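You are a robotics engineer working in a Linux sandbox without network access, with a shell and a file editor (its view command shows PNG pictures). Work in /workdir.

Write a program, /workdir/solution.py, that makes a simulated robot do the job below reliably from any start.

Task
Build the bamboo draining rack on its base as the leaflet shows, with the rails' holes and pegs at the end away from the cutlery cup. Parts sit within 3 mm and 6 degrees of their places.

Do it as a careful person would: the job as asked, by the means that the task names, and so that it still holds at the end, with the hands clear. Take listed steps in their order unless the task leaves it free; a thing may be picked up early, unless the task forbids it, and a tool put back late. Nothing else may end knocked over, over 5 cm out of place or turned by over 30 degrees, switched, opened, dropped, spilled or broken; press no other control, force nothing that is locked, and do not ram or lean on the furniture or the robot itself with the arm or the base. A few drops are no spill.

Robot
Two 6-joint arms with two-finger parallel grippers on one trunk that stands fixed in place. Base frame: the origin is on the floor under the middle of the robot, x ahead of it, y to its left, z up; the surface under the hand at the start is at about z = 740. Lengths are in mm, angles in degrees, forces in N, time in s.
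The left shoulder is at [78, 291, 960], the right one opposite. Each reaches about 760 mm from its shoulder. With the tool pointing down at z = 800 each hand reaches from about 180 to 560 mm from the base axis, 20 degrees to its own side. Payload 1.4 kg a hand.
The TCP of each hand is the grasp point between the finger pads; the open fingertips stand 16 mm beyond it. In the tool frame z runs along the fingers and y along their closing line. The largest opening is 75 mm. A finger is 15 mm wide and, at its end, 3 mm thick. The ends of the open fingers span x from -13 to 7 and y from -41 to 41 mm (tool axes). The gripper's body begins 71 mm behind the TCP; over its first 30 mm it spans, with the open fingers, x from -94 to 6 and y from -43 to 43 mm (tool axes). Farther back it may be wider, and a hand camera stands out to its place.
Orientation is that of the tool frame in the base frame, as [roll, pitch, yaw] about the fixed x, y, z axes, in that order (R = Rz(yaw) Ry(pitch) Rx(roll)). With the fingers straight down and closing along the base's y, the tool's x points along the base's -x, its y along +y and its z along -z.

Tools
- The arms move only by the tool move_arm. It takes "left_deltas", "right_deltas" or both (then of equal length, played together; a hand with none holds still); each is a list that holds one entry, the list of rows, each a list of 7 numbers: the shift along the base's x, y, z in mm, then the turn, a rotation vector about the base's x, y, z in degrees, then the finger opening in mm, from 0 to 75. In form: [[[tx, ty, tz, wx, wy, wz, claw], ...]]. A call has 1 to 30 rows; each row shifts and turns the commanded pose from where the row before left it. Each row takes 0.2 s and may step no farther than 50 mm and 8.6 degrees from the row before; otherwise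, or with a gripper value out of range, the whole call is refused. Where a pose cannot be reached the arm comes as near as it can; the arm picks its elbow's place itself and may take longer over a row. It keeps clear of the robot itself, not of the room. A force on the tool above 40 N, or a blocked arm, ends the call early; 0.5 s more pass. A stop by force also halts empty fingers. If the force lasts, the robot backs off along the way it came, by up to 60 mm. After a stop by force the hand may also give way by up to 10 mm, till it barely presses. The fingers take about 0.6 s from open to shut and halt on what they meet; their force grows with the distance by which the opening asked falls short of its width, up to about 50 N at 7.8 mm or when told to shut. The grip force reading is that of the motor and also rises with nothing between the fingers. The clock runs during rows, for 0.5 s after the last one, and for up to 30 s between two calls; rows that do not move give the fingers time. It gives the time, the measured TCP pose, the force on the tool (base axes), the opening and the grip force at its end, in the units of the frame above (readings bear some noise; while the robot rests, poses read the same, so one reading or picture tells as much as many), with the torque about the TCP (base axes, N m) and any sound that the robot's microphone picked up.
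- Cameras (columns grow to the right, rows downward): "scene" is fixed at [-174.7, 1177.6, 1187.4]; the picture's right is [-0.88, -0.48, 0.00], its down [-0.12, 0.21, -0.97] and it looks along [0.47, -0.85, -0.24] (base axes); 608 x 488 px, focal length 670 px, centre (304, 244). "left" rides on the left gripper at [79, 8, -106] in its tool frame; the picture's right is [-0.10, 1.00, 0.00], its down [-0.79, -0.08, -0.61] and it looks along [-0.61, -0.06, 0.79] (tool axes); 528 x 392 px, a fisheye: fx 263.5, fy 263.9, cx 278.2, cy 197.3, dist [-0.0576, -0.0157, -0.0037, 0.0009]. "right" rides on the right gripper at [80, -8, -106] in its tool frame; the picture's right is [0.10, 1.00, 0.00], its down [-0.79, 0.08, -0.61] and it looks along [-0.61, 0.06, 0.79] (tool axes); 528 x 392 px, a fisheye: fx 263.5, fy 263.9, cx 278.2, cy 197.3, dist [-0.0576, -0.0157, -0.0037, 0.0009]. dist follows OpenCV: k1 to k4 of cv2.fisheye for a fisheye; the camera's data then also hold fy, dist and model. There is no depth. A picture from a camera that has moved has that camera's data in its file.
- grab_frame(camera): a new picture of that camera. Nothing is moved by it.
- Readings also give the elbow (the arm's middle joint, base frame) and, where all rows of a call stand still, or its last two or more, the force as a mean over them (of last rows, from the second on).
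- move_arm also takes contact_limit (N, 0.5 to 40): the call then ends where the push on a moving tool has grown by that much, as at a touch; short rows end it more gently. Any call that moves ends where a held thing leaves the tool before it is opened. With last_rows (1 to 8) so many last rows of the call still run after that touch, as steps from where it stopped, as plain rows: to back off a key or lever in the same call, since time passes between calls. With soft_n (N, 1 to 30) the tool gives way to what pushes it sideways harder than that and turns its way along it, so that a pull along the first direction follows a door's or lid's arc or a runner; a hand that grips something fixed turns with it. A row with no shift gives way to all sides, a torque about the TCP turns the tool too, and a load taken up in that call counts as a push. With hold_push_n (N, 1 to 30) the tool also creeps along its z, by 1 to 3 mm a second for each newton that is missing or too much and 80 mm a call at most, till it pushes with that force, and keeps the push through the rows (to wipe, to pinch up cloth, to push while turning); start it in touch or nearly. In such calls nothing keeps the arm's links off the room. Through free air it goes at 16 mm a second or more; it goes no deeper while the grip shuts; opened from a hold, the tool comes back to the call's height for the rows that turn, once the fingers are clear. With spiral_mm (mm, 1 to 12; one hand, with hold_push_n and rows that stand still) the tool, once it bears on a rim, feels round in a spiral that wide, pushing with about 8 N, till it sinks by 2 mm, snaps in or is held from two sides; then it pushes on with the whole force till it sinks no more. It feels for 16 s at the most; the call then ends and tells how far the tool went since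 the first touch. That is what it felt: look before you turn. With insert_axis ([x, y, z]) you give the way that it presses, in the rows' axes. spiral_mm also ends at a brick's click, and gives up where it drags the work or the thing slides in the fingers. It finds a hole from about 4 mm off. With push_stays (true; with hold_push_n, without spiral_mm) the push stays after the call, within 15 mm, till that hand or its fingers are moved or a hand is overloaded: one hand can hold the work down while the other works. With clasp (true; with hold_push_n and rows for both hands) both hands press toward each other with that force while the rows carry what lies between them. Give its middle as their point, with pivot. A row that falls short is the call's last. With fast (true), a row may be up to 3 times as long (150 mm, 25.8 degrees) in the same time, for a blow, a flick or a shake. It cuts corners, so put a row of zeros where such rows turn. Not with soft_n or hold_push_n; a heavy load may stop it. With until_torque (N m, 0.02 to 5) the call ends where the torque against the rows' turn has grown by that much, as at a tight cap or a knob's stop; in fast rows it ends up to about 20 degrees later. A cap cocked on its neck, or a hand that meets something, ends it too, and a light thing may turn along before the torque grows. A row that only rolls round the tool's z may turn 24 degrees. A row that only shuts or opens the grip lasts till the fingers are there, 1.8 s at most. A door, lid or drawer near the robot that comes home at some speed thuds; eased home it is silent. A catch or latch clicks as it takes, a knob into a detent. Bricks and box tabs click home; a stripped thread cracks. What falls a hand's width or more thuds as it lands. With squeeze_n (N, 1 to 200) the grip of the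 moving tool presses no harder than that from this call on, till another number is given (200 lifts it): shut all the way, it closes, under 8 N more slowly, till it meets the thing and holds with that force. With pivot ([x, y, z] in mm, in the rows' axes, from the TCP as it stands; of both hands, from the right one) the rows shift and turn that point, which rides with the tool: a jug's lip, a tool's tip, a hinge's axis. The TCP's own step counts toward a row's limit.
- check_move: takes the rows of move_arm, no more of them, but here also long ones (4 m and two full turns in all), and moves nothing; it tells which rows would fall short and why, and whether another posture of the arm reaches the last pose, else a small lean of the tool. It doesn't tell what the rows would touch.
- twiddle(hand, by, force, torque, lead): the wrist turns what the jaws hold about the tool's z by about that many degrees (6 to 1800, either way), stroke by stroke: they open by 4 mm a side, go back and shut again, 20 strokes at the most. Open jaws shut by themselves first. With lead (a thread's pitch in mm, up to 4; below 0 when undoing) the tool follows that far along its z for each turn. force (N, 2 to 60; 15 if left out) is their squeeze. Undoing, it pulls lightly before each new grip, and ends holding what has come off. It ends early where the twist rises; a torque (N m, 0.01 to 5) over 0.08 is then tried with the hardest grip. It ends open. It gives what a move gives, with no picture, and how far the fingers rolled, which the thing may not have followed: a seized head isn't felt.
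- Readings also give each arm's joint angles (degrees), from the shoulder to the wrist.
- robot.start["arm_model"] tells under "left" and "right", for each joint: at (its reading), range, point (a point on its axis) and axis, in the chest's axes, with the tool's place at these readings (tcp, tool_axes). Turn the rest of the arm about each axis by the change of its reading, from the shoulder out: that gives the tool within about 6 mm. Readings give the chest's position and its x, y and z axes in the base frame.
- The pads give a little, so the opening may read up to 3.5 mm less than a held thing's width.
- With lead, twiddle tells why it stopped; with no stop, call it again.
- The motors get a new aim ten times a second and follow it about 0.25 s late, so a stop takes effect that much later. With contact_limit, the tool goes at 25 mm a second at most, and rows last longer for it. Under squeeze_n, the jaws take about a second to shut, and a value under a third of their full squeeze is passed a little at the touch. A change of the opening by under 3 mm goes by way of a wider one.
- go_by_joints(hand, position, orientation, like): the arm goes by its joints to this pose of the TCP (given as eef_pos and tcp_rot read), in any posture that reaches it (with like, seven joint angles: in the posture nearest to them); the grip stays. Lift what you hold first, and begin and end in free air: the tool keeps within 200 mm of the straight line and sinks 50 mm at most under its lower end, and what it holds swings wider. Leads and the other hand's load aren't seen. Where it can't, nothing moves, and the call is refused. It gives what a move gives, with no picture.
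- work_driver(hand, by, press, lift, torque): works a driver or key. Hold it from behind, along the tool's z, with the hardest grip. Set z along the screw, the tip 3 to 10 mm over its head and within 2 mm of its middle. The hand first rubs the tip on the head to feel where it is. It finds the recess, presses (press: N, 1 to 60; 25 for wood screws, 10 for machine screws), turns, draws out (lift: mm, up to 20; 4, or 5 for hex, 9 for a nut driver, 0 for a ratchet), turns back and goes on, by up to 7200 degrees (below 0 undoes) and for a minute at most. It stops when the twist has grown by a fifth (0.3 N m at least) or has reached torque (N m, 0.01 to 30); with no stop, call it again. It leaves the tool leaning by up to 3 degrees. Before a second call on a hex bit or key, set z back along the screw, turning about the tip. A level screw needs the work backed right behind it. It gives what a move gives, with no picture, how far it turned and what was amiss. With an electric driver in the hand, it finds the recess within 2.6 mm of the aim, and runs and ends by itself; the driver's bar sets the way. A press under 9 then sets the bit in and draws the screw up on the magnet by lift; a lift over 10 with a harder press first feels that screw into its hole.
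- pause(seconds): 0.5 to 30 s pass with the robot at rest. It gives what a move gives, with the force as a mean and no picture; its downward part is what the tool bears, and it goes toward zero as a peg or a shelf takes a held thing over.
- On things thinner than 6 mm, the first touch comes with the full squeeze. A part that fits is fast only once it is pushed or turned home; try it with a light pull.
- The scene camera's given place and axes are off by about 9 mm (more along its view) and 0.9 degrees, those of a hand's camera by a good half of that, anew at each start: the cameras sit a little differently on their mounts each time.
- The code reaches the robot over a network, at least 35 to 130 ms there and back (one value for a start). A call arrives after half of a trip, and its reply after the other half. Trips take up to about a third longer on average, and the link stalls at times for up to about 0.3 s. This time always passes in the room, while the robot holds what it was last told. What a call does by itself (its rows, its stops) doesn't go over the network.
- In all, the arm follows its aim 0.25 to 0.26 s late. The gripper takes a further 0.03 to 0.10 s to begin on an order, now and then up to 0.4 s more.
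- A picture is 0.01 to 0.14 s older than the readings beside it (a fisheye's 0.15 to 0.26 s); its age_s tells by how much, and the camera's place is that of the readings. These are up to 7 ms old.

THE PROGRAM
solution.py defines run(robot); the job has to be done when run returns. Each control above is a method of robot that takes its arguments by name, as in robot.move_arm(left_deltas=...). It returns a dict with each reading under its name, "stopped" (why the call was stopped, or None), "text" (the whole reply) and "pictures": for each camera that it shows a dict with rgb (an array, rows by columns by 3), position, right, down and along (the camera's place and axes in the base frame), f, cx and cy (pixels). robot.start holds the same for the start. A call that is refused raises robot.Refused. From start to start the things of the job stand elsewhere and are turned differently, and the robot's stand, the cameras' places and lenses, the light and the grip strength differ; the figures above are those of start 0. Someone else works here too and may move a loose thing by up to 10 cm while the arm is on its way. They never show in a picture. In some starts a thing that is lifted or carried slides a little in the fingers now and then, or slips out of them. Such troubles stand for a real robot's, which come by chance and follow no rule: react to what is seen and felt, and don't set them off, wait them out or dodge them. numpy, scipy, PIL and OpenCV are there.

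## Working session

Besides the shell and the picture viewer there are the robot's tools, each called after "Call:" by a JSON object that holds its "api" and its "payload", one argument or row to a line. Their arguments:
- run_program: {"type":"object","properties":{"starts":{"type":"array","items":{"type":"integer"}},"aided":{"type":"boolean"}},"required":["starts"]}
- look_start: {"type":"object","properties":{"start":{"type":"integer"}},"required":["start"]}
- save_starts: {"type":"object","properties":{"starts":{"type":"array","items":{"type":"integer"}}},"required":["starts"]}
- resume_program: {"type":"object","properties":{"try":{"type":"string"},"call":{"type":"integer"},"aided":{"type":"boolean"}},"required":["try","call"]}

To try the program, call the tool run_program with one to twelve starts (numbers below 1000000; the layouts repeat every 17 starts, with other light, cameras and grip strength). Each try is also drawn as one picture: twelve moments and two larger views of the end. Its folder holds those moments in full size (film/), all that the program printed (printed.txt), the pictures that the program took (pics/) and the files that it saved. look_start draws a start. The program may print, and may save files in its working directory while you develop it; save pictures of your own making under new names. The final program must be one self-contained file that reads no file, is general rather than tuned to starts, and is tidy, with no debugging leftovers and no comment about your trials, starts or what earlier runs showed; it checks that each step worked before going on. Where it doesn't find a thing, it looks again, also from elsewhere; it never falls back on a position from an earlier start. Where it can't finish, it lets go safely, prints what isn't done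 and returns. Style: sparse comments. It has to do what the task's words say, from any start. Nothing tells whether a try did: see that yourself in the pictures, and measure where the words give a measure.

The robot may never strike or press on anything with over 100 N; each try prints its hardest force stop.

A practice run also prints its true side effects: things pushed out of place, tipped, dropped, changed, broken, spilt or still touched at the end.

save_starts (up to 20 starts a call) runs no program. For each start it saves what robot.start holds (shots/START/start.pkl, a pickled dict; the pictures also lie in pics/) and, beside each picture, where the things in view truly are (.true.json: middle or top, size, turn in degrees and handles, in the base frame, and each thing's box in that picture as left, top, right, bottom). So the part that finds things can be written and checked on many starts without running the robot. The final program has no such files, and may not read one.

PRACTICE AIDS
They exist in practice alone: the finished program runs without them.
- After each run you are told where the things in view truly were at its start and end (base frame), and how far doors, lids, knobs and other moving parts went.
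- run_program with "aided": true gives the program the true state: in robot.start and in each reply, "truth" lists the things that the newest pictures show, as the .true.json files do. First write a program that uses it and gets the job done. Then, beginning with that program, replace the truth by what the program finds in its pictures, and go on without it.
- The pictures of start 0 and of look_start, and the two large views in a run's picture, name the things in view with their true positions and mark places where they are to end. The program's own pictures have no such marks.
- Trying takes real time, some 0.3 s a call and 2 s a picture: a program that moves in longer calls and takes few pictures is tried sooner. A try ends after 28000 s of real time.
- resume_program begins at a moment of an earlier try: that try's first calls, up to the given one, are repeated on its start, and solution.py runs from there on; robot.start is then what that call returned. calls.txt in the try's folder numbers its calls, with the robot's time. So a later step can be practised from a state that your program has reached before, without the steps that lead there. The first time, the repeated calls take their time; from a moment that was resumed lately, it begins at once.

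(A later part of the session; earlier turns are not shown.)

```bash
cd /workdir && ls && wc -l m/*.py dev/*.py && cat build.sh
```

```text
ba.py
build.sh
cal1.py
dev
dev2.py
fing.py
geo.py
loc2.pkl
m
old
ortho.py
pics
runs
shots
solution.py
src
start0
t4.py
t5.py
t6.py
t7.py
util.py
v
   40 m/00_head.py
  112 m/10_kin.py
  117 m/20_shape.py
   78 m/30_kit.py
  246 m/40_view.py
  125 m/45_find.py
  180 m/50_arm.py
  108 m/70_cell.py
   27 dev/hooks.py
   53 dev/lib.py
   29 dev/probe1.py
   20 dev/survey1.py
 1135 total
#!/bin/sh
cat m/*.py "$@" > solution.py
```

```bash
cd /workdir && cat m/00_head.py m/10_kin.py m/20_shape.py m/30_kit.py
```

```text
"""Builds the bamboo draining rack. Poses are 4 x 4 matrices in mm and degrees, in the parts board's frame:
its origin is on the floor under the place of the base, and the holders of the small parts lie toward -y."""
import itertools

import cv2
import numpy as np
from scipy import ndimage
from scipy.linalg import block_diag
from scipy.spatial import ConvexHull
from scipy.spatial.transform import Rotation

HANDS = ("left", "right")
SIDE = {"left": 1.0, "right": -1.0}
Q_MIN = np.array([-148.0, -88.0, 15.0, -88.0, 2.0, -118.0])
Q_MAX = np.array([173.0, 118.0, 175.0, 88.0, 178.0, 118.0])
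STICTION = np.array([0.26, 0.92, 0.6, 0.55, 0.52, 0.4])
OPEN = 75.0
TABLE, BOARD, FLOOR = 740.0, 752.0, 756.0

# Tone of a face that looks up, its change on an upright face, and the spread.
PAINT = {
    "other": ((-0.7, 0.09, 0.1), (0, 0, 0), (1.0, 0.15, 0.2)),
    "table": ((-0.6, 0.24, 0.38), (-0.35, 0.02, 0.0), (0.4, 0.06, 0.11)),
    "board": ((-0.2, 0.01, 0.01), (-0.65, 0.08, 0.12), (0.35, 0.05, 0.07)),
    "base": ((-0.7, -0.13, -0.05), (-0.75, -0.04, 0), (0.4, 0.07, 0.06)),
    "shade": ((-1.1, -0.15, -0.05), (0, 0, 0), (0.45, 0.06, 0.06)),
    "inside": ((-0.7, 0.03, 0.07), (0, 0, 0), (0.5, 0.05, 0.07)),
    "bamboo": ((-0.23, 0.17, 0.35), (-0.6, 0.05, 0.1), (0.3, 0.06, 0.11)),
    "hole": ((-1.6, 0.3, 0.55), (0, 0, 0), (0.6, 0.13, 0.3)),
    "block": ((-0.45, 0.18, 0.28), (-0.45, 0.02, 0.05), (0.3, 0.06, 0.1)),
    "peg": ((-0.8, 0.32, 0.32), (-0.5, 0.08, 0.17), (0.33, 0.08, 0.14)),
    "cup": ((-0.07, 0.01, 0.01), (-0.4, 0.04, 0.07), (0.35, 0.06, 0.09)),
    "divider": ((-0.7, -0.36, -0.04), (-0.3, 0, 0), (0.3, 0.16, 0.08)),
    "hand": ((-1.6, 0.03, 0.0), (0, 0, 0), (0.5, 0.08, 0.1)),
}
PAINTS = list(PAINT)
TONE, SHADE, SPREAD = (np.array([v[i] for v in PAINT.values()], np.float32) for i in range(3))
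FIELD = 61.0
GAMMA = 2.2
CHROMA = 4.0


# ---------------------------------------------------------------- poses and kinematics

def rx(a):
    c, s = np.cos(np.radians(a)), np.sin(np.radians(a))
    return np.array([[1, 0, 0], [0, c, -s], [0, s, c]])


def ry(a):
    c, s = np.cos(np.radians(a)), np.sin(np.radians(a))
    return np.array([[c, 0, s], [0, 1, 0], [-s, 0, c]])


def rz(a):
    c, s = np.cos(np.radians(a)), np.sin(np.radians(a))
    return np.array([[c, -s, 0], [s, c, 0], [0, 0, 1]])


def pose(p=(0, 0, 0), R=None):
    T = np.eye(4)
    T[:3, 3] = p
    if R is not None:
        T[:3, :3] = R
    return T


def inv(T):
    return pose(-T[:3, :3].T @ T[:3, 3], T[:3, :3].T)


def apply(T, P):
    return np.asarray(P, float) @ T[:3, :3].T + T[:3, 3]


def unit(v):
    v = np.asarray(v, float)
    return v / np.maximum(np.linalg.norm(v, axis=-1, keepdims=True), 1e-12)


def rotvec(R):
    return Rotation.from_matrix(R[:3, :3]).as_rotvec(degrees=True)


def rotmat(w):
    return cv2.Rodrigues(np.radians(np.asarray(w, float)))[0]


def shifted(T, d):
    return pose(T[:3, 3] + d, T[:3, :3])


def raised(T, dz):
    return shifted(T, np.array([0, 0, dz]))


def wrap(a):
    return (a + 180.0) % 360.0 - 180.0


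def chain(hand, q):
    """Tool pose, and a point and the axis of each joint."""
    s = SIDE[hand]
    p1 = np.array([60.0, 300.0 * s, 960.0])
    A = rz(-s * q[0])
    pitch = A[:, 1]
    p2 = p1 + 20.0 * A[:, 0]
    A = A @ ry(q[1])
    p3 = p2 + 264.0 * A[:, 2]
    A = A @ ry(q[2])
    p4 = p3 + A @ (-60.0, 0.0, 245.0)
    A = A @ ry(q[3])
    p5 = p4 + 74.0 * A[:, 2]
    side = -s * A[:, 0]
    A = A @ rx(-s * (q[4] - 90.0)) @ rz(-s * q[5])
    T = pose(p5 + A @ (44.0, 0.0, 166.3), A)
    return T, np.array([p1, p2, p3, p4, p5, p5]), np.array([(0, 0, -s), pitch, pitch, pitch, side, -s * A[:, 2]])


def fk(hand, q):
    return chain(hand, q)[0]


def ik(hand, T):
    """Joint angles for a tool pose, whatever their limits; None if it is too far."""
    s = SIDE[hand]
    w = T[:3, 3] - T[:3, :3] @ (44.0, 0.0, 166.3) - (60.0, 300.0 * s, 960.0)
    turn = np.degrees(np.arctan2(w[1], w[0]))
    B = rz(-turn) @ T[:3, :3]
    phi = np.arctan2(B[0, 2], B[2, 2]) % (2 * np.pi)
    q5 = 90.0 + s * np.degrees(np.arcsin(np.clip(B[1, 2], -1, 1)))
    q6 = -s * np.degrees(np.arctan2(B[1, 0], B[1, 1]))
    r = np.hypot(w[0], w[1]) - 20.0 - 74.0 * np.sin(phi)
    z = w[2] - 74.0 * np.cos(phi)
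    upper, fore = 264.0, np.hypot(60.0, 245.0)
    c = (r * r + z * z - upper ** 2 - fore ** 2) / (2 * upper * fore)
    if abs(c) > 1:
        return None
    bend = np.arccos(c)
    q2 = np.degrees(np.arctan2(r, z) - np.arctan2(fore * np.sin(bend), upper + fore * c))
    q3 = np.degrees(bend + np.arctan2(60.0, 245.0))
    return np.array([-s * turn, q2, q3, np.degrees(phi) - q2 - q3, q5, q6])


def slack(q):
    """Degrees left to the nearest joint limit."""
    return -99.0 if q is None else float(min((q - Q_MIN).min(), (Q_MAX - q).min()))


def tool(p, yaw=0.0, tilt=0.0, roll=0.0):
    """Fingers down, camera looking along yaw; tilt swings the fingers away from the camera."""
    return pose(p, rz(yaw) @ rx(roll) @ ry(180.0 - tilt))


# ---------------------------------------------------------------- shapes

def box(x0, x1, y0, y1, z0, z1):
    return np.array([(x, y, z) for x in (x0, x1) for y in (y0, y1) for z in (z0, z1)], float)


def cylinder(x, y, r, z0, z1, n=20):
    a = np.arange(n) * 2 * np.pi / n
    r = r * 2 / (1 + np.cos(np.pi / n))
    return np.array([(x + r * np.cos(t), y + r * np.sin(t), z) for t in a for z in (z0, z1)])


def walls(x, y, a, b, section):
    """Four walls round an opening of half-sizes a and b; section lists (outward, z) corners."""
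    t = max(o for o, _ in section)
    return [np.array([(x + e * (a + t), y + s * (b + o), z) if long else (x + s * (a + o), y + e * (b + t), z)
                      for e in (-1, 1) for o, z in section]) for s in (-1, 1) for long in (True, False)]


class Shape:
    """Convex solids, each with a paint, and sample points along their edges."""

    def __init__(self, solids, step=4.0, keep=None):
        planes, self.first, paints, rows = [], [], [], []
        for paint, corners in solids:
            hull = ConvexHull(corners)
            eq = hull.equations
            own = eq[np.unique(eq.round(4), axis=0, return_index=True)[1]]
            self.first.append(len(planes))
            planes += list(own)
            paints.append(PAINTS.index(paint))
            for i, tri in enumerate(hull.simplices):
                for k, j in enumerate(hull.neighbors[i]):
                    if j > i and eq[i, :3] @ eq[j, :3] < 0.9999:
                        a, b = corners[np.delete(tri, k)]
                        length = np.linalg.norm(b - a)
                        n = max(1, int(round(length / step)), 3 * (length > 8))
                        rows += [[*(a + (b - a) * (m + 0.5) / n), *unit(b - a), *eq[i, :3], *eq[j, :3],
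                                  length / n, len(paints) - 1] for m in range(n)]
        self.planes = np.array(planes, np.float32)
        self.paints = np.array(paints)
        self.owner = np.searchsorted(self.first, np.arange(len(planes)), "right") - 1
        corners = np.vstack([c for _, c in solids])
        self.lo, self.hi = corners.min(0), corners.max(0)
        self.middle, self.half = (self.lo + self.hi) / 2, (self.hi - self.lo) / 2
        rows = np.array(rows)
        self.points, self.solid = rows[:, :3], rows[:, 13].astype(int)
        P, n1, n2 = rows[:, :3], rows[:, 6:9], rows[:, 9:12]
        ok = np.minimum(self.distance(P + 0.3 * n1 - 0.1 * n2), self.distance(P + 0.3 * n2 - 0.1 * n1)) > 0
        ok |= self.paints[self.solid] == PAINTS.index("hole")
        if keep:
            ok &= keep(P)
        self.edges = rows[ok]

    def distance(self, P):
        d = np.asarray(P, np.float32) @ self.planes[:, :3].T + self.planes[:, 3]
        return np.maximum.reduceat(d, self.first, axis=1).min(1)

    def nearest(self, P, enough):
        P = P[(np.abs(P - self.middle) < self.half + max(enough, 0)).all(1)]
        return min(enough, self.distance(P).min()) if len(P) else enough

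    def cast(self, o, d):
        """For rays from o: which of them hit, how far, and the paint and normal there."""
        with np.errstate(divide="ignore", invalid="ignore"):
            a, b = (self.lo - o) / d, (self.hi - o) / d
            far = np.maximum(a, b).min(1)
            idx = np.flatnonzero((np.minimum(a, b).max(1) <= far) & (far > 0))
            den = d[idx].astype(np.float32) @ self.planes[:, :3].T
            t = -(self.planes[:, :3] @ o + self.planes[:, 3]).astype(np.float32) / den
        entry = np.where(den < 0, t, -np.inf)
        if not len(idx):
            return idx, np.zeros(0), np.zeros(0, int), np.zeros((0, 3))
        t_in = np.maximum.reduceat(entry, self.first, axis=1)
        t_out = np.minimum.reduceat(np.where(den >= 0, t, np.inf), self.first, axis=1)
        t_in[~((t_in < t_out) & (t_in > 0))] = np.inf
        solid, depth = t_in.argmin(1), t_in.min(1)
        hit = np.isfinite(depth)
        face = np.where(self.owner == solid[hit, None], entry[hit], -np.inf).argmax(1)
        return idx[hit], depth[hit], self.paints[solid[hit]], self.planes[face, :3]


class Body:
    def __init__(self, kind, shape, T, doubt=None):
        self.kind, self.shape, self.T, self.doubt = kind, shape, T, doubt
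        self.place = None


def cast(bodies, origin, rays):
    """Depth, body number, paint and upward share of the normal where each ray ends."""
    n = len(rays)
    depth, who, paint, up = np.full(n, np.inf), np.full(n, -1), np.zeros(n, int), np.zeros(n)
    for k, body in enumerate(bodies):
        R = body.T[:3, :3]
        idx, t, p, normal = body.shape.cast((origin - body.T[:3, 3]) @ R, rays @ R)
        m = t < depth[idx]
        idx = idx[m]
        depth[idx], who[idx], paint[idx], up[idx] = t[m], k, p[m], normal[m] @ R[2]
    return depth, who, paint, up


def gap(ours, theirs, enough):
    """The least distance between two groups of bodies, or enough if it is more."""
    if not theirs:
        return enough
    back = np.linalg.inv([b.T for b in theirs])
    middle, half = np.array([b.shape.middle for b in theirs]), np.array([b.shape.half for b in theirs])
    for a in ours:
        T = back @ a.T
        apart = (np.abs(T[:, :3, :3] @ a.shape.middle + T[:, :3, 3] - middle) - half
                 - np.abs(T[:, :3, :3]) @ a.shape.half).max(1)
        for k in np.flatnonzero(apart < enough):
            enough = theirs[k].shape.nearest(apply(T[k], a.shape.points), enough)
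            enough = a.shape.nearest(apply(inv(T[k]), theirs[k].shape.points), enough)
    return enough


# ---------------------------------------------------------------- the kit and the hands

def plain(thick, z0, z1):
    return [(0, z0), (thick, z0), (thick, z1), (0, z1)]


def chamfered(z):
    return [(0, FLOOR - 1), (2.8, FLOOR - 1), (2.8, z), (2.2, z), (0, z - 2.8)]


def painted(paint, *solids):
    return [(paint, corners) for corners in solids]


SHAPES = {
    "end piece": Shape(painted("bamboo", box(-70, 70, -6, 6, -22.5, 10.5), *(
        box(a, b, -6, 6, 10.5, 22.5) for a, b in ((-70, -52.8), (-31.2, 31.2), (52.8, 70))))),
    "rail": Shape(painted("bamboo", box(-140, 140, -10, 10, -8, 16), *(
        box(a, b, -10, 10, -16, -8) for a, b in ((-140, -131.8), (-118.2, 118.2), (131.8, 140))))
        + painted("hole", *(cylinder(x, 0, 6.75, 10, 16.02) for x in (0, -45, -90))),
        keep=lambda P: (np.abs(P[:, 1]) > 9) | (P[:, 2] > 15.9) | (np.abs(P[:, 0]) > 110)),
    "peg": Shape(painted("peg", cylinder(0, 0, 6, -42.5, 42.5)), 6),
    "cup": Shape(painted("cup", box(-33, 33, -24, 24, -42.5, -41), *walls(0, 0, 32.7, 23.7, plain(2.3, -42.5, 42.5)))
                 + painted("inside", box(-32, 32, -23, 23, -42, -40), *walls(0, 0, 32.6, 23.6, plain(0.05, -42, 42.4))),
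                 keep=lambda P: (np.abs(P[:, 0]) < 30) | (np.abs(P[:, 1]) < 21) | (np.abs(P[:, :2]).sum(1) > 60.9)),
    "divider": Shape(painted("divider", np.array([(s * x, y, z) for s in (-1, 1) for y in (-1.5, 1.5)
                                                  for x, z in ((22.5, -52.5), (22.5, 39.5), (12, 52.5))]))),
}
FIXTURES = {
    "base": Shape(painted("base", box(-77.5, 77.5, -108, 108, BOARD, FLOOR),
                          *walls(0, 0, 84.7, 147.2, plain(2.8, BOARD, FLOOR + 10.2)),
                          *walls(0, 125, 71.1, 7.1, chamfered(FLOOR + 12.2)),
                          *walls(0, -125, 71.1, 7.1, chamfered(FLOOR + 12.2)),
                          *walls(0, -68, 27, 36, chamfered(FLOOR + 10.2)))
                  + painted("shade", box(-84.7, 84.7, -147.2, 147.2, BOARD, FLOOR - 0.1)),
                  6, lambda P: (np.abs(P[:, 0]) < 76) | (np.abs(P[:, 1]) < 138)),
    "board": Shape(painted("board", box(-170, 130, -370, 370, TABLE, BOARD)), 8),
    "block": Shape(painted("block", box(25.5, 120.5, -325.3, -185.3, BOARD, BOARD + 18)), 5),
    "cheeks": Shape(painted("block", *(box(x, x + 5.6, -350, -300, BOARD, BOARD + 18) for x in (-42.8, -32.8))), 5),
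    "table": Shape(painted("table", box(-209, 600, -625, 625, TABLE - 30, TABLE)),
                   15, lambda P: (P[:, 2] > TABLE - 1) & (P[:, 0] < 150)),
}
HOLDERS = {
    "peg": [pose((x, y, BOARD + 42.5)) for x in (45, 100) for y in (-205, -255, -305)],
    "divider": [pose((-35, -325, BOARD + 52.5), rz(90))],
}


def finger(s):
    def section(z, thick):
        a = 16 - z
        return [(x, s * y, z) for x in (6.14 + 0.0126 * a, -6.1 - 0.884 * a) for y in (0.047 * a, thick)]
    knee = section(-11.3, 7.5)
    return Shape(painted("hand", np.array(section(15.5, 3.05) + knee),
                         np.array(knee + section(-50.8, 23.2) + section(-62.1, 23.5)),
                         box(-94, -50, s * 3, s * 23, -62, -52)),
                 3, lambda P: (P[:, 2] > -38) | (P[:, 0] > 0) & (np.abs(P[:, 1]) > 20))


FINGERS = {s: finger(s) for s in (-1, 1)}
PALM = Shape(painted("hand", box(-94, 7, -48, 48, -101, -69), box(-94, -5, -48, 48, -69, -60),
                     cylinder(-44, 0, 33, -200, -101, 8)), 8)
CAMERA = Shape(painted("hand", box(-14, 80, -14, 14, -126, -110), np.array(
    [(88 + x, y, z - 118) for x, z in ((21, 0), (0, 21), (-21, 0), (0, -21)) for y in (-22, 22)])), 8)
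LINKS = [Shape(painted("hand", corners), 20) for corners in (
    box(-42, 42, -45, 45, -40, 304), box(-65, 40, -38, 38, -40, 290), box(-72, 35, -38, 38, -35, 106))]
STAND = Shape(painted("hand", box(-160, 162, -435, 435, 800, 862), cylinder(-60, 0, 35, 860, 1500, 8),
                      *(cylinder(60, y, 55, 860, 1000, 8) for y in (-300, 300))), 20)
# The room behind the base in which the leaflet leans.
LEAFLET = Shape(painted("other", np.array([(x + lean, y, z) for lean, z in ((0, TABLE), (140, TABLE + 270))
                                           for x in (135, 300) for y in (-280, 300)])), 20)


def gripper(T, width):
    return [Body("finger", FINGERS[s], T @ pose((0, s * width / 2, 0))) for s in (-1, 1)] + [
        Body("palm", PALM, T), Body("camera", CAMERA, T)]
```

```bash
cd /workdir && cat m/40_view.py m/45_find.py
```

```text
# ---------------------------------------------------------------- pictures

def tones(rgb):
    """Log brightness, redness and yellowness."""
    v = np.log(np.maximum(rgb, 0) + np.float32(0.08 ** GAMMA)) / np.float32(GAMMA)
    r, g, b = v[..., 0], v[..., 1], v[..., 2]
    return np.stack([0.3 * r + 0.55 * g + 0.15 * b, r - g, g - b], -1)


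def sample(image, u):
    flat = np.asarray(u, np.float32).reshape(-1, 2)
    padded = np.zeros((-(-len(flat) // 1024) * 1024 or 1024, 2), np.float32)
    padded[:len(flat)] = flat
    out = cv2.remap(image, padded.reshape(-1, 1024, 2), None, cv2.INTER_LINEAR)
    return out.reshape(-1, *image.shape[2:])[:len(flat)].reshape(*np.shape(u)[:-1], *image.shape[2:])


class Lens:
    def __init__(self, pic):
        self.f = np.array([pic["f"], pic["fy"]])
        self.c = np.array([pic["cx"], pic["cy"]])
        self.k = np.array(pic["dist"], float)
        h, w = pic["rgb"].shape[:2]
        grid = np.stack(np.meshgrid(np.arange(w), np.arange(h)), -1)
        self.inside = self.rays(grid)[..., 2] > np.cos(np.radians(FIELD))

    def gain(self, t):
        k, t2 = self.k, t * t
        return 1 + t2 * (k[0] + t2 * (k[1] + t2 * (k[2] + t2 * k[3])))

    def project(self, X):
        r = np.hypot(X[..., 0], X[..., 1]) + 1e-9
        t = np.minimum(np.arctan2(r, X[..., 2]), 1.45)
        return X[..., :2] * (t * self.gain(t) / r)[..., None] * self.f + self.c

    def rays(self, u):
        m = (np.asarray(u, float) - self.c) / self.f
        d = np.linalg.norm(m, axis=-1) + 1e-9
        t = d
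        for _ in range(20):
            t = np.minimum(d / self.gain(t), 1.45)
        return np.concatenate([m * (np.sin(t) / d)[..., None], np.cos(t)[..., None]], -1)


class View:
    """One picture, and the pose T of its camera."""

    def __init__(self, rgb, lens, T, white):
        self.lens, self.T, self.doubt = lens, T, None
        self.rgb = cv2.GaussianBlur((rgb / white).astype(np.float32) ** GAMMA, (0, 0), 0.6)
        self.free = lens.inside.astype(np.uint8)

    def without(self, bodies):
        """The free part of the picture that these bodies don't cover."""
        free = self.free.copy()
        for body in bodies:
            X = apply(inv(self.T) @ body.T, body.shape.points)
            for k in np.unique(body.shape.solid[X[:, 2] > 0]):
                hull = cv2.convexHull(self.lens.project(X[(body.shape.solid == k) & (X[:, 2] > 0)]).astype(np.int32))
                cv2.fillConvexPoly(free, hull, 0)
                cv2.polylines(free, [hull], True, 0, 5)
        return free

    def balance(self):
        """Scale the colours so that the board is white."""
        u = self.pixels(plane(-160, 120, -360, 360, BOARD, 8.0))
        colours = sample(self.rgb, u)[self.sees(u)]
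        light, red, yellow = tones(colours).T
        colours = colours[(light > -0.6) & (np.abs(red) < 0.06) & (np.abs(yellow) < 0.12)]
        if len(colours) > 60:
            self.rgb /= np.median(colours[colours[:, 1] >= np.median(colours[:, 1])], 0)

    def pixels(self, P):
        return self.lens.project(apply(inv(self.T), P))

    def sees(self, u):
        return sample(self.free, u) > 0

    def outline(self, wanted, bodies):
        """The edge samples of the wanted bodies that should show, with the tones on both sides."""
        eye, parts = self.T[:3, 3], []
        for body in wanted:
            e, R = body.shape.edges, body.T[:3, :3]
            to_eye = (eye - body.T[:3, 3]) @ R - e[:, :3]
            f1, f2 = (to_eye * e[:, 6:9]).sum(1) > 0, (to_eye * e[:, 9:12]).sum(1) > 0
            crease = f1 & f2 & ((e[:, 6:9] * e[:, 9:12]).sum(1) < 0.88)
            m = ((f1 != f2) | crease) & self.sees(self.pixels(apply(body.T, e[:, :3])))
            parts.append(np.c_[e[m, :3], apply(body.T, e[m, :3]), e[m, 3:6] @ R.T, e[m, 12], crease[m],
                               np.full(m.sum(), bodies.index(body)), np.flatnonzero(m)])
        e = np.vstack(parts)
        ray = e[:, 3:6] - eye
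        dist = np.linalg.norm(ray, axis=1)
        ray /= dist[:, None]
        across = np.cross(e[:, 6:9], ray)
        length = np.linalg.norm(across, axis=1) * e[:, 9] / dist * self.lens.f[0]
        across = unit(across)
        off = across * 1.6 / self.lens.f[0]
        depth, who, paint, up = (a.reshape(2, -1) for a in cast(bodies, eye, np.vstack([ray - off, ray + off])))
        own = who == e[:, 11]
        ok = (depth > dist - np.where(own, 0.05 * dist, 0.02 * dist)).all(0)
        ok &= np.where(e[:, 10] > 0, (own & (depth < 1.05 * dist)).all(0), own.any(0))
        tone = TONE[paint] + SHADE[paint] * (1 - np.clip(up, 0, 1))[..., None]
        ok &= (paint[0] != paint[1]) | (np.abs(tone[0, :, 0] - tone[1, :, 0]) > 0.12)
        ok &= length > 0.25
        return dict(local=e[ok, :3], P=e[ok, 3:6], across=across[ok] * dist[ok, None], body=e[ok, 11].astype(int),
                    index=e[ok, 12].astype(int), crease=e[ok, 10] > 0, paint=paint[:, ok], tone=tone[:, ok],
                    weight=np.minimum(length[ok] / 5.0, 1.0))

    def match(self, wanted, bodies, reach):
        """Add to each edge sample the likely edges of the picture, up to reach pixels to either side."""
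        m = self.outline(wanted, bodies)
        u = self.pixels(m["P"])
        ray = unit(m["P"] - self.T[:3, 3])
        along = unit(self.pixels(m["P"] + 1e-3 * np.cross(ray, m["across"])) - u)
        n = np.c_[-along[:, 1], along[:, 0]]
        n *= np.sign(((self.pixels(m["P"] + 1e-3 * m["across"]) - u) * n).sum(1))[:, None]
        step = 0.5 if reach < 7 else 1.0
        pad, one = int(2 / step), int(1 / step)
        s = np.arange(-int(reach / step) - pad, int(reach / step) + pad + 1) * step
        line = u[:, None] + s[:, None] * n[:, None]
        rgb = sum(sample(self.rgb, line + k * along[:, None]) for k in (-1.2, 0, 1.2)) / 3
        clear = self.sees(line)
        tone = tones(rgb)
        a, b = tone[:, :-2 * pad], tone[:, 2 * pad:]
        g = (rgb[:, 2 * one:] - rgb[:, :-2 * one])[:, pad - one - 1:len(s) - pad - one + 1]
        mean = unit(rgb[:, 2 * one:] + rgb[:, :-2 * one])[:, pad - one - 1:len(s) - pad - one + 1]
        power = (g * g).sum(-1)
        slope = np.sqrt(power + CHROMA * np.maximum(power - (g * mean).sum(-1) ** 2, 0))
        left, mid, right = slope[:, :-2], slope[:, 1:-1], slope[:, 2:]
        spread = SPREAD[m["paint"]][:, :, None]
        da, db = a - m["tone"][0][:, None], b - m["tone"][1][:, None]
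        misfit = ((da / spread[0]) ** 2 + (db / spread[1]) ** 2).sum(-1)
        unknown = (m["paint"] == 0).any(0)[:, None]
        misfit += np.where(unknown, 0, ((da - db)[..., 0] / 0.3) ** 2)
        seen, expected = (a - b) * (1, 2.5, 1.5), ((m["tone"][0] - m["tone"][1]) * (1, 2.5, 1.5))[:, None]
        either = unknown | (np.linalg.norm(expected, axis=-1) < 0.2)
        contrast = np.where(either, np.linalg.norm(seen, axis=-1), (seen * unit(expected)).sum(-1))
        like = np.exp(-0.25 * misfit) * np.clip((contrast - 0.05) / 0.2, 0, 1)
        like *= (mid > left) & (mid >= right) & clear[:, :-2 * pad] & clear[:, 2 * pad:]
        like *= mid > 0.6 * ndimage.maximum_filter1d(mid, 2 * int(2.5 / step) + 1, axis=1)
        place = s[pad:-pad] + step * np.clip(0.5 * (right - left) / np.maximum(2 * mid - left - right, 1e-9), -1, 1)
        best = np.argsort(-like, axis=1)[:, :3]
        m.update(view=self, bodies=bodies, n=n, like=np.take_along_axis(like, best, 1),
                 at=np.take_along_axis(place, best, 1) + (u * n).sum(1)[:, None])
        return m


def pull(m, sigma):
    """Per edge sample: its place, the pixels it has to move, the pixels it moves per mm, and the trust."""
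    view = m["view"]
    P = np.empty_like(m["local"])
    for k in np.unique(m["body"]):
        P[m["body"] == k] = apply(m["bodies"][k].T, m["local"][m["body"] == k])
    u = (view.pixels(P + np.vstack([np.zeros(3), 0.05 * np.eye(3)])[:, None]) * m["n"]).sum(-1)
    gap = m["at"] - u[0][:, None]
    w = m["like"] * np.exp(-0.5 * (gap / sigma) ** 2)
    total = w.sum(1)
    return P, (w * gap).sum(1) / (total + 1e-12), (u[1:] - u[0]).T / 0.05, total / (total + 0.08)


def nudged(T, d):
    return pose(T[:3, 3] + d[:3], rotmat(d[3:]) @ T[:3, :3])


def offset(T, T0):
    return np.r_[T[:3, 3] - T0[:3, 3], rotvec(T[:3, :3] @ T0[:3, :3].T)]


def lever(P, centre, slope):
    return np.c_[slope, np.radians(np.cross(P - centre, slope))]


def agreement(matches, body=None):
    """How much of the expected outline, of one body or of all, is found, and how much is expected."""
    found, expected = 0.0, 1e-9
    for m in matches:
        weight = m["weight"] * (m["body"] == m["bodies"].index(body) if body else 1)
        found, expected = found + pull(m, 1.0)[3] @ weight, expected + weight.sum()
    return found, expected


def align(movers, views, wanted, bodies, reach):
    """Move views and bodies, each within its doubt, till the wanted outlines lie on the pictures' edges."""
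    starts, stiffness = [mover.T for mover in movers], np.linalg.inv(block_diag(*(mover.doubt for mover in movers)))
    while True:
        matches = [view.match(wanted, bodies, reach) for view in views]
        for sigma in np.maximum(reach * np.array([0.45, 0.33, 0.25]), 1.0):
            H, b = stiffness.copy(), -stiffness @ np.hstack([offset(mover.T, T) for mover, T in zip(movers, starts)])
            for m in matches:
                P, miss, slope, trust = pull(m, sigma)
                J = np.hstack([lever(P, mover.T[:3, 3], slope) * (-1 if isinstance(mover, View) else
                                                                  m["body"][:, None] == bodies.index(mover))
                               for mover in movers])
                w = 0.5 * trust * m["weight"] / sigma
                H += J.T @ (J * w[:, None])
                b += J.T @ (w * miss)
            for mover, step in zip(movers, np.linalg.solve(H, b).reshape(-1, 6)):
                mover.T = nudged(mover.T, step)
        if reach <= 3:
            break
        reach = max(3, 0.5 * reach)
    doubt = np.linalg.inv(H)
    for k, mover in enumerate(movers):
        mover.doubt = doubt[6 * k:6 * k + 6, 6 * k:6 * k + 6]
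    return matches


def spread(*sigmas):
    return np.diag(np.square(sigmas).astype(float))


def whiteness(rgb):
    colours = rgb[::3, ::3].reshape(-1, 3).astype(float)
    least = colours.min(1)
    low, high = np.percentile(least, (90, 98))
    return np.median(colours[(least >= low) & (least <= high)], 0)


def plane(x0, x1, y0, y1, z, step):
    x, y = np.meshgrid(np.arange(x0, x1 + 1e-6, step), np.arange(y0, y1 + 1e-6, step))
    return np.stack([x, y, np.full_like(x, z)], -1)


def find_board(views):
    """Score and rough pose of the dark base on its white board."""
    grid = plane(-200, 1100, -860, 860, FLOOR, 8.0)
    maps, count = np.zeros((*grid.shape[:2], 2), np.float32), np.zeros(grid.shape[:2], np.float32)
    for view in views:
        u = view.pixels(grid)
        light, red, yellow = np.moveaxis(tones(sample(view.rgb, u)), -1, 0)
        dark = (red < -0.055) & (light < -0.15)
        white = (light > -0.35) & (np.abs(yellow) < 0.1) & ~dark
        maps += (np.stack([dark, white], -1) - 0.5) * view.sees(u)[..., None]
        count += view.sees(u)
    maps /= np.maximum(count, 1)[..., None]
    local, best = plane(-416, 416, -416, 416, 0, 8.0), (-np.inf, None)
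    for yaw in range(-60, 61, 3):
        base, board = ((np.abs(local @ rz(yaw) - s.middle) < s.half)[..., :2].all(-1)
                       for s in (FIXTURES["base"], FIXTURES["board"]))
        stencil = np.stack([2.0 * base, board & ~base], -1).astype(np.float32)
        _, score, _, (i, j) = cv2.minMaxLoc(cv2.matchTemplate(maps, stencil, cv2.TM_CCORR))
        if score / stencil.sum() > best[0]:
            best = score / stencil.sum(), pose((*(grid[j, i, :2] + 416), 0), rz(yaw))
    return best


# ---------------------------------------------------------------- finding parts

RESTS = {"end piece": (np.eye(3), rx(90)), "rail": (np.eye(3), rx(90)), "peg": (ry(90), np.eye(3)),
         "cup": (np.eye(3), rx(90), ry(90)), "divider": (rx(90),)}
FLIPS = (np.eye(3), rx(180), rz(180), ry(180))


def likeness(kind, view):
    """Per pixel, from 0 to 1: has it the colour of this kind of part?"""
    light, red, yellow = np.moveaxis(tones(cv2.GaussianBlur(view.rgb, (0, 0), 1.0)), -1, 0)
    if kind == "peg":
        margins = (red - 0.2) / 0.08, (1.35 * red - yellow) / 0.05, (yellow - 0.5 * red) / 0.05
    elif kind == "divider":
        margins = (-0.24 - red) / 0.08,
    elif kind == "cup":
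        off_board = view.without([Body("board", FIXTURES["board"], np.eye(4))])
        margins = (0.16 - red) / 0.05, (red + 0.04) / 0.03, (0.26 - yellow) / 0.08, off_board - (0.1 + light) / 0.6
    else:
        margins = (yellow - 0.17) / 0.1, (yellow - 1.8 * red) / 0.06
    return np.clip(0.5 + np.min(margins, 0), 0, 1).astype(np.float32)


def coverage(part, views, bodies):
    """The share of the part's visible surface that has its colour."""
    P = apply(part.T, part.shape.middle + 0.7 * (part.shape.points - part.shape.middle))
    seen = []
    for view in views:
        u = view.pixels(P)
        shows = view.sees(u) & (cast(bodies, view.T[:3, 3], unit(P - view.T[:3, 3]))[1] == bodies.index(part))
        seen += list(sample(likeness(part.kind, view), u)[shows])
    return np.mean(seen) if seen else 0.0


def guesses(kind, views, bodies, area, count):
    """Poses at rest that fill the room which has the part's colour in every view."""
    step, heights = 4.0, np.arange(TABLE + 2, TABLE + 150, 4.0)
    grid = plane(*area, 0, step)
    pictures = [(view, np.dstack([likeness(kind, view), view.without([b for b in bodies if b.kind in SHAPES])]))
                for view in views]
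    room = np.zeros((*grid.shape[:2], len(heights)), np.float32)
    for k, z in enumerate(heights):
        like, seen = np.moveaxis([sample(maps, view.pixels(grid + (0, 0, z))) for view, maps in pictures], -1, 0)
        seen = seen > 0.99
        room[..., k] = (0.7 * np.where(seen, like, 1).min(0) * seen.any(0)
                        + 0.3 * (like * seen).sum(0) / np.maximum(seen.sum(0), 2))
    above = np.array([0.0, 0.0, 3e4])
    rays = unit(grid.reshape(-1, 3) + (0, 0, BOARD) - above)
    ground = np.maximum(above[2] + cast(bodies, above, rays)[0] * rays[:, 2], TABLE).reshape(grid.shape[:2])
    low, high = ndimage.minimum_filter(ground, 3), ndimage.maximum_filter(ground, 17)

    def filled(P):
        cells = (P - (area[0], area[2], heights[0])) / step
        return ndimage.map_coordinates(room, np.moveaxis(cells[..., [1, 0, 2]], -1, 0), order=0, mode="nearest")

    chosen = []
    for rest in RESTS[kind]:
        half = np.abs(rest @ SHAPES[kind].half)
        core, shell = (np.array(list(itertools.product(*(np.linspace(-h, h, 2 + int(h / 14)) for h in size))))
                       for size in (np.maximum(half - 4, 0), half + 8))
        shell = shell[(np.abs(shell[:, :2]) > half[:2] + 7).any(1)]
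        shell[:, 2] = np.clip(shell[:, 2], -half[2] / 2, half[2])
        spots = np.unique(np.vstack([np.c_[grid.reshape(-1, 3)[:, :2], np.round(z.ravel()) + half[2]]
                                     for z in (low, high, (low + high) / 2)]), axis=0)
        fill = filled(spots[:, None] + np.outer((-0.6, 0, 0.6), (0, 0, half[2]))).mean(1)
        spots, found = spots[np.argsort(-fill)[:min(2500, (fill > 0.3).sum())]], []
        for yaw in np.arange(0, 180, np.clip(400 / half[:2].max(), 3, 45)):
            inner, outer = (filled(spots[:, None] + P @ rz(yaw).T).mean(1) for P in (core, shell))
            score = inner - 0.8 * outer
            found += [(score[k], pose(spots[k], rz(yaw) @ rest)) for k in np.argsort(-score)[:40] if score[k] > 0.15]
        most = len(chosen) + count
        for _, T in sorted(found, key=lambda f: -f[0]):
            if len(chosen) < most and not any(np.linalg.norm(T[:3, 3] - U[:3, 3]) < 12 and
                                              np.abs((T[:3, :3] * U[:3, :3]).sum(0)).min() > 0.96 for U in chosen):
                chosen.append(T)
    return chosen


def merit(part, views, bodies, reach):
    """Fit the part to the views; above zero if it is there."""
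    found, expected = agreement(align([part], views, [part], bodies, reach))
    part.fit = found / expected, expected, coverage(part, views, bodies)
    if coverage(part, views, bodies) < 0.45:
        return -expected
    return found - 0.4 * expected - 3


def nearest_views(views, T, count=3):
    def worth(view):
        P = apply(T, box(-30, 30, -10, 10, -10, 10))
        return view.sees(view.pixels(P)).mean() / np.linalg.norm(T[:3, 3] - view.T[:3, 3])
    return sorted(views, key=worth)[-count:]


def settle(part):
    """Put a part that seems to lie nearly flat on a known surface quite flat on it."""
    k = np.abs(part.T[2, :3]).argmax()
    up = part.T[:3, k] * np.sign(part.T[2, k])
    above = min((part.T[2, 3] - part.shape.half[k] - z for z in (TABLE, BOARD)), key=abs)
    lean = np.abs(np.delete(part.T[2, :3] * part.shape.half, k)).max()
    if part.kind != "peg" and abs(above) < 3 and lean < 2.5 and up[2] > 0.985:
        part.T = nudged(part.T, np.r_[0, 0, -above, np.degrees(np.cross(up, (0, 0, 1)))])
        part.doubt = spread(3, 3, 0.2, 0.2, 0.2, 2)
    else:
        part.doubt = spread(3, 3, 2, 2, 2, 2)


def seek(kind, views, bodies, area=(-215, 300, -540, 560)):
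    """The best match for one more part of this kind, or None."""
    def tried(T, doubt, reach):
        part = Body(kind, SHAPES[kind], T, doubt)
        score = merit(part, nearest_views(views, T), bodies + [part], reach) + 4 * part.T[2, 2] - 4
        return (score if gap([part], bodies, 0) > -4 else -np.inf), part

    tries = [tried(T, spread(7, 7, 4, 3, 3, 6), 16) for T in guesses(kind, views, bodies, area, 3)]
    tries = sorted(tries, key=lambda t: -t[0])[:2]
    tries += [tried(part.T @ pose(R=flip), spread(3, 3, 3, 3, 3, 3), 6)
              for _, part in tries for flip in FLIPS[:4 if kind == "rail" else 2]]
    score, part = max(tries, key=lambda t: t[0], default=(0, None))
    if score <= 0:
        return None
    settle(part)
    merit(part, nearest_views(views, part.T), bodies + [part], 5)
    return part
```

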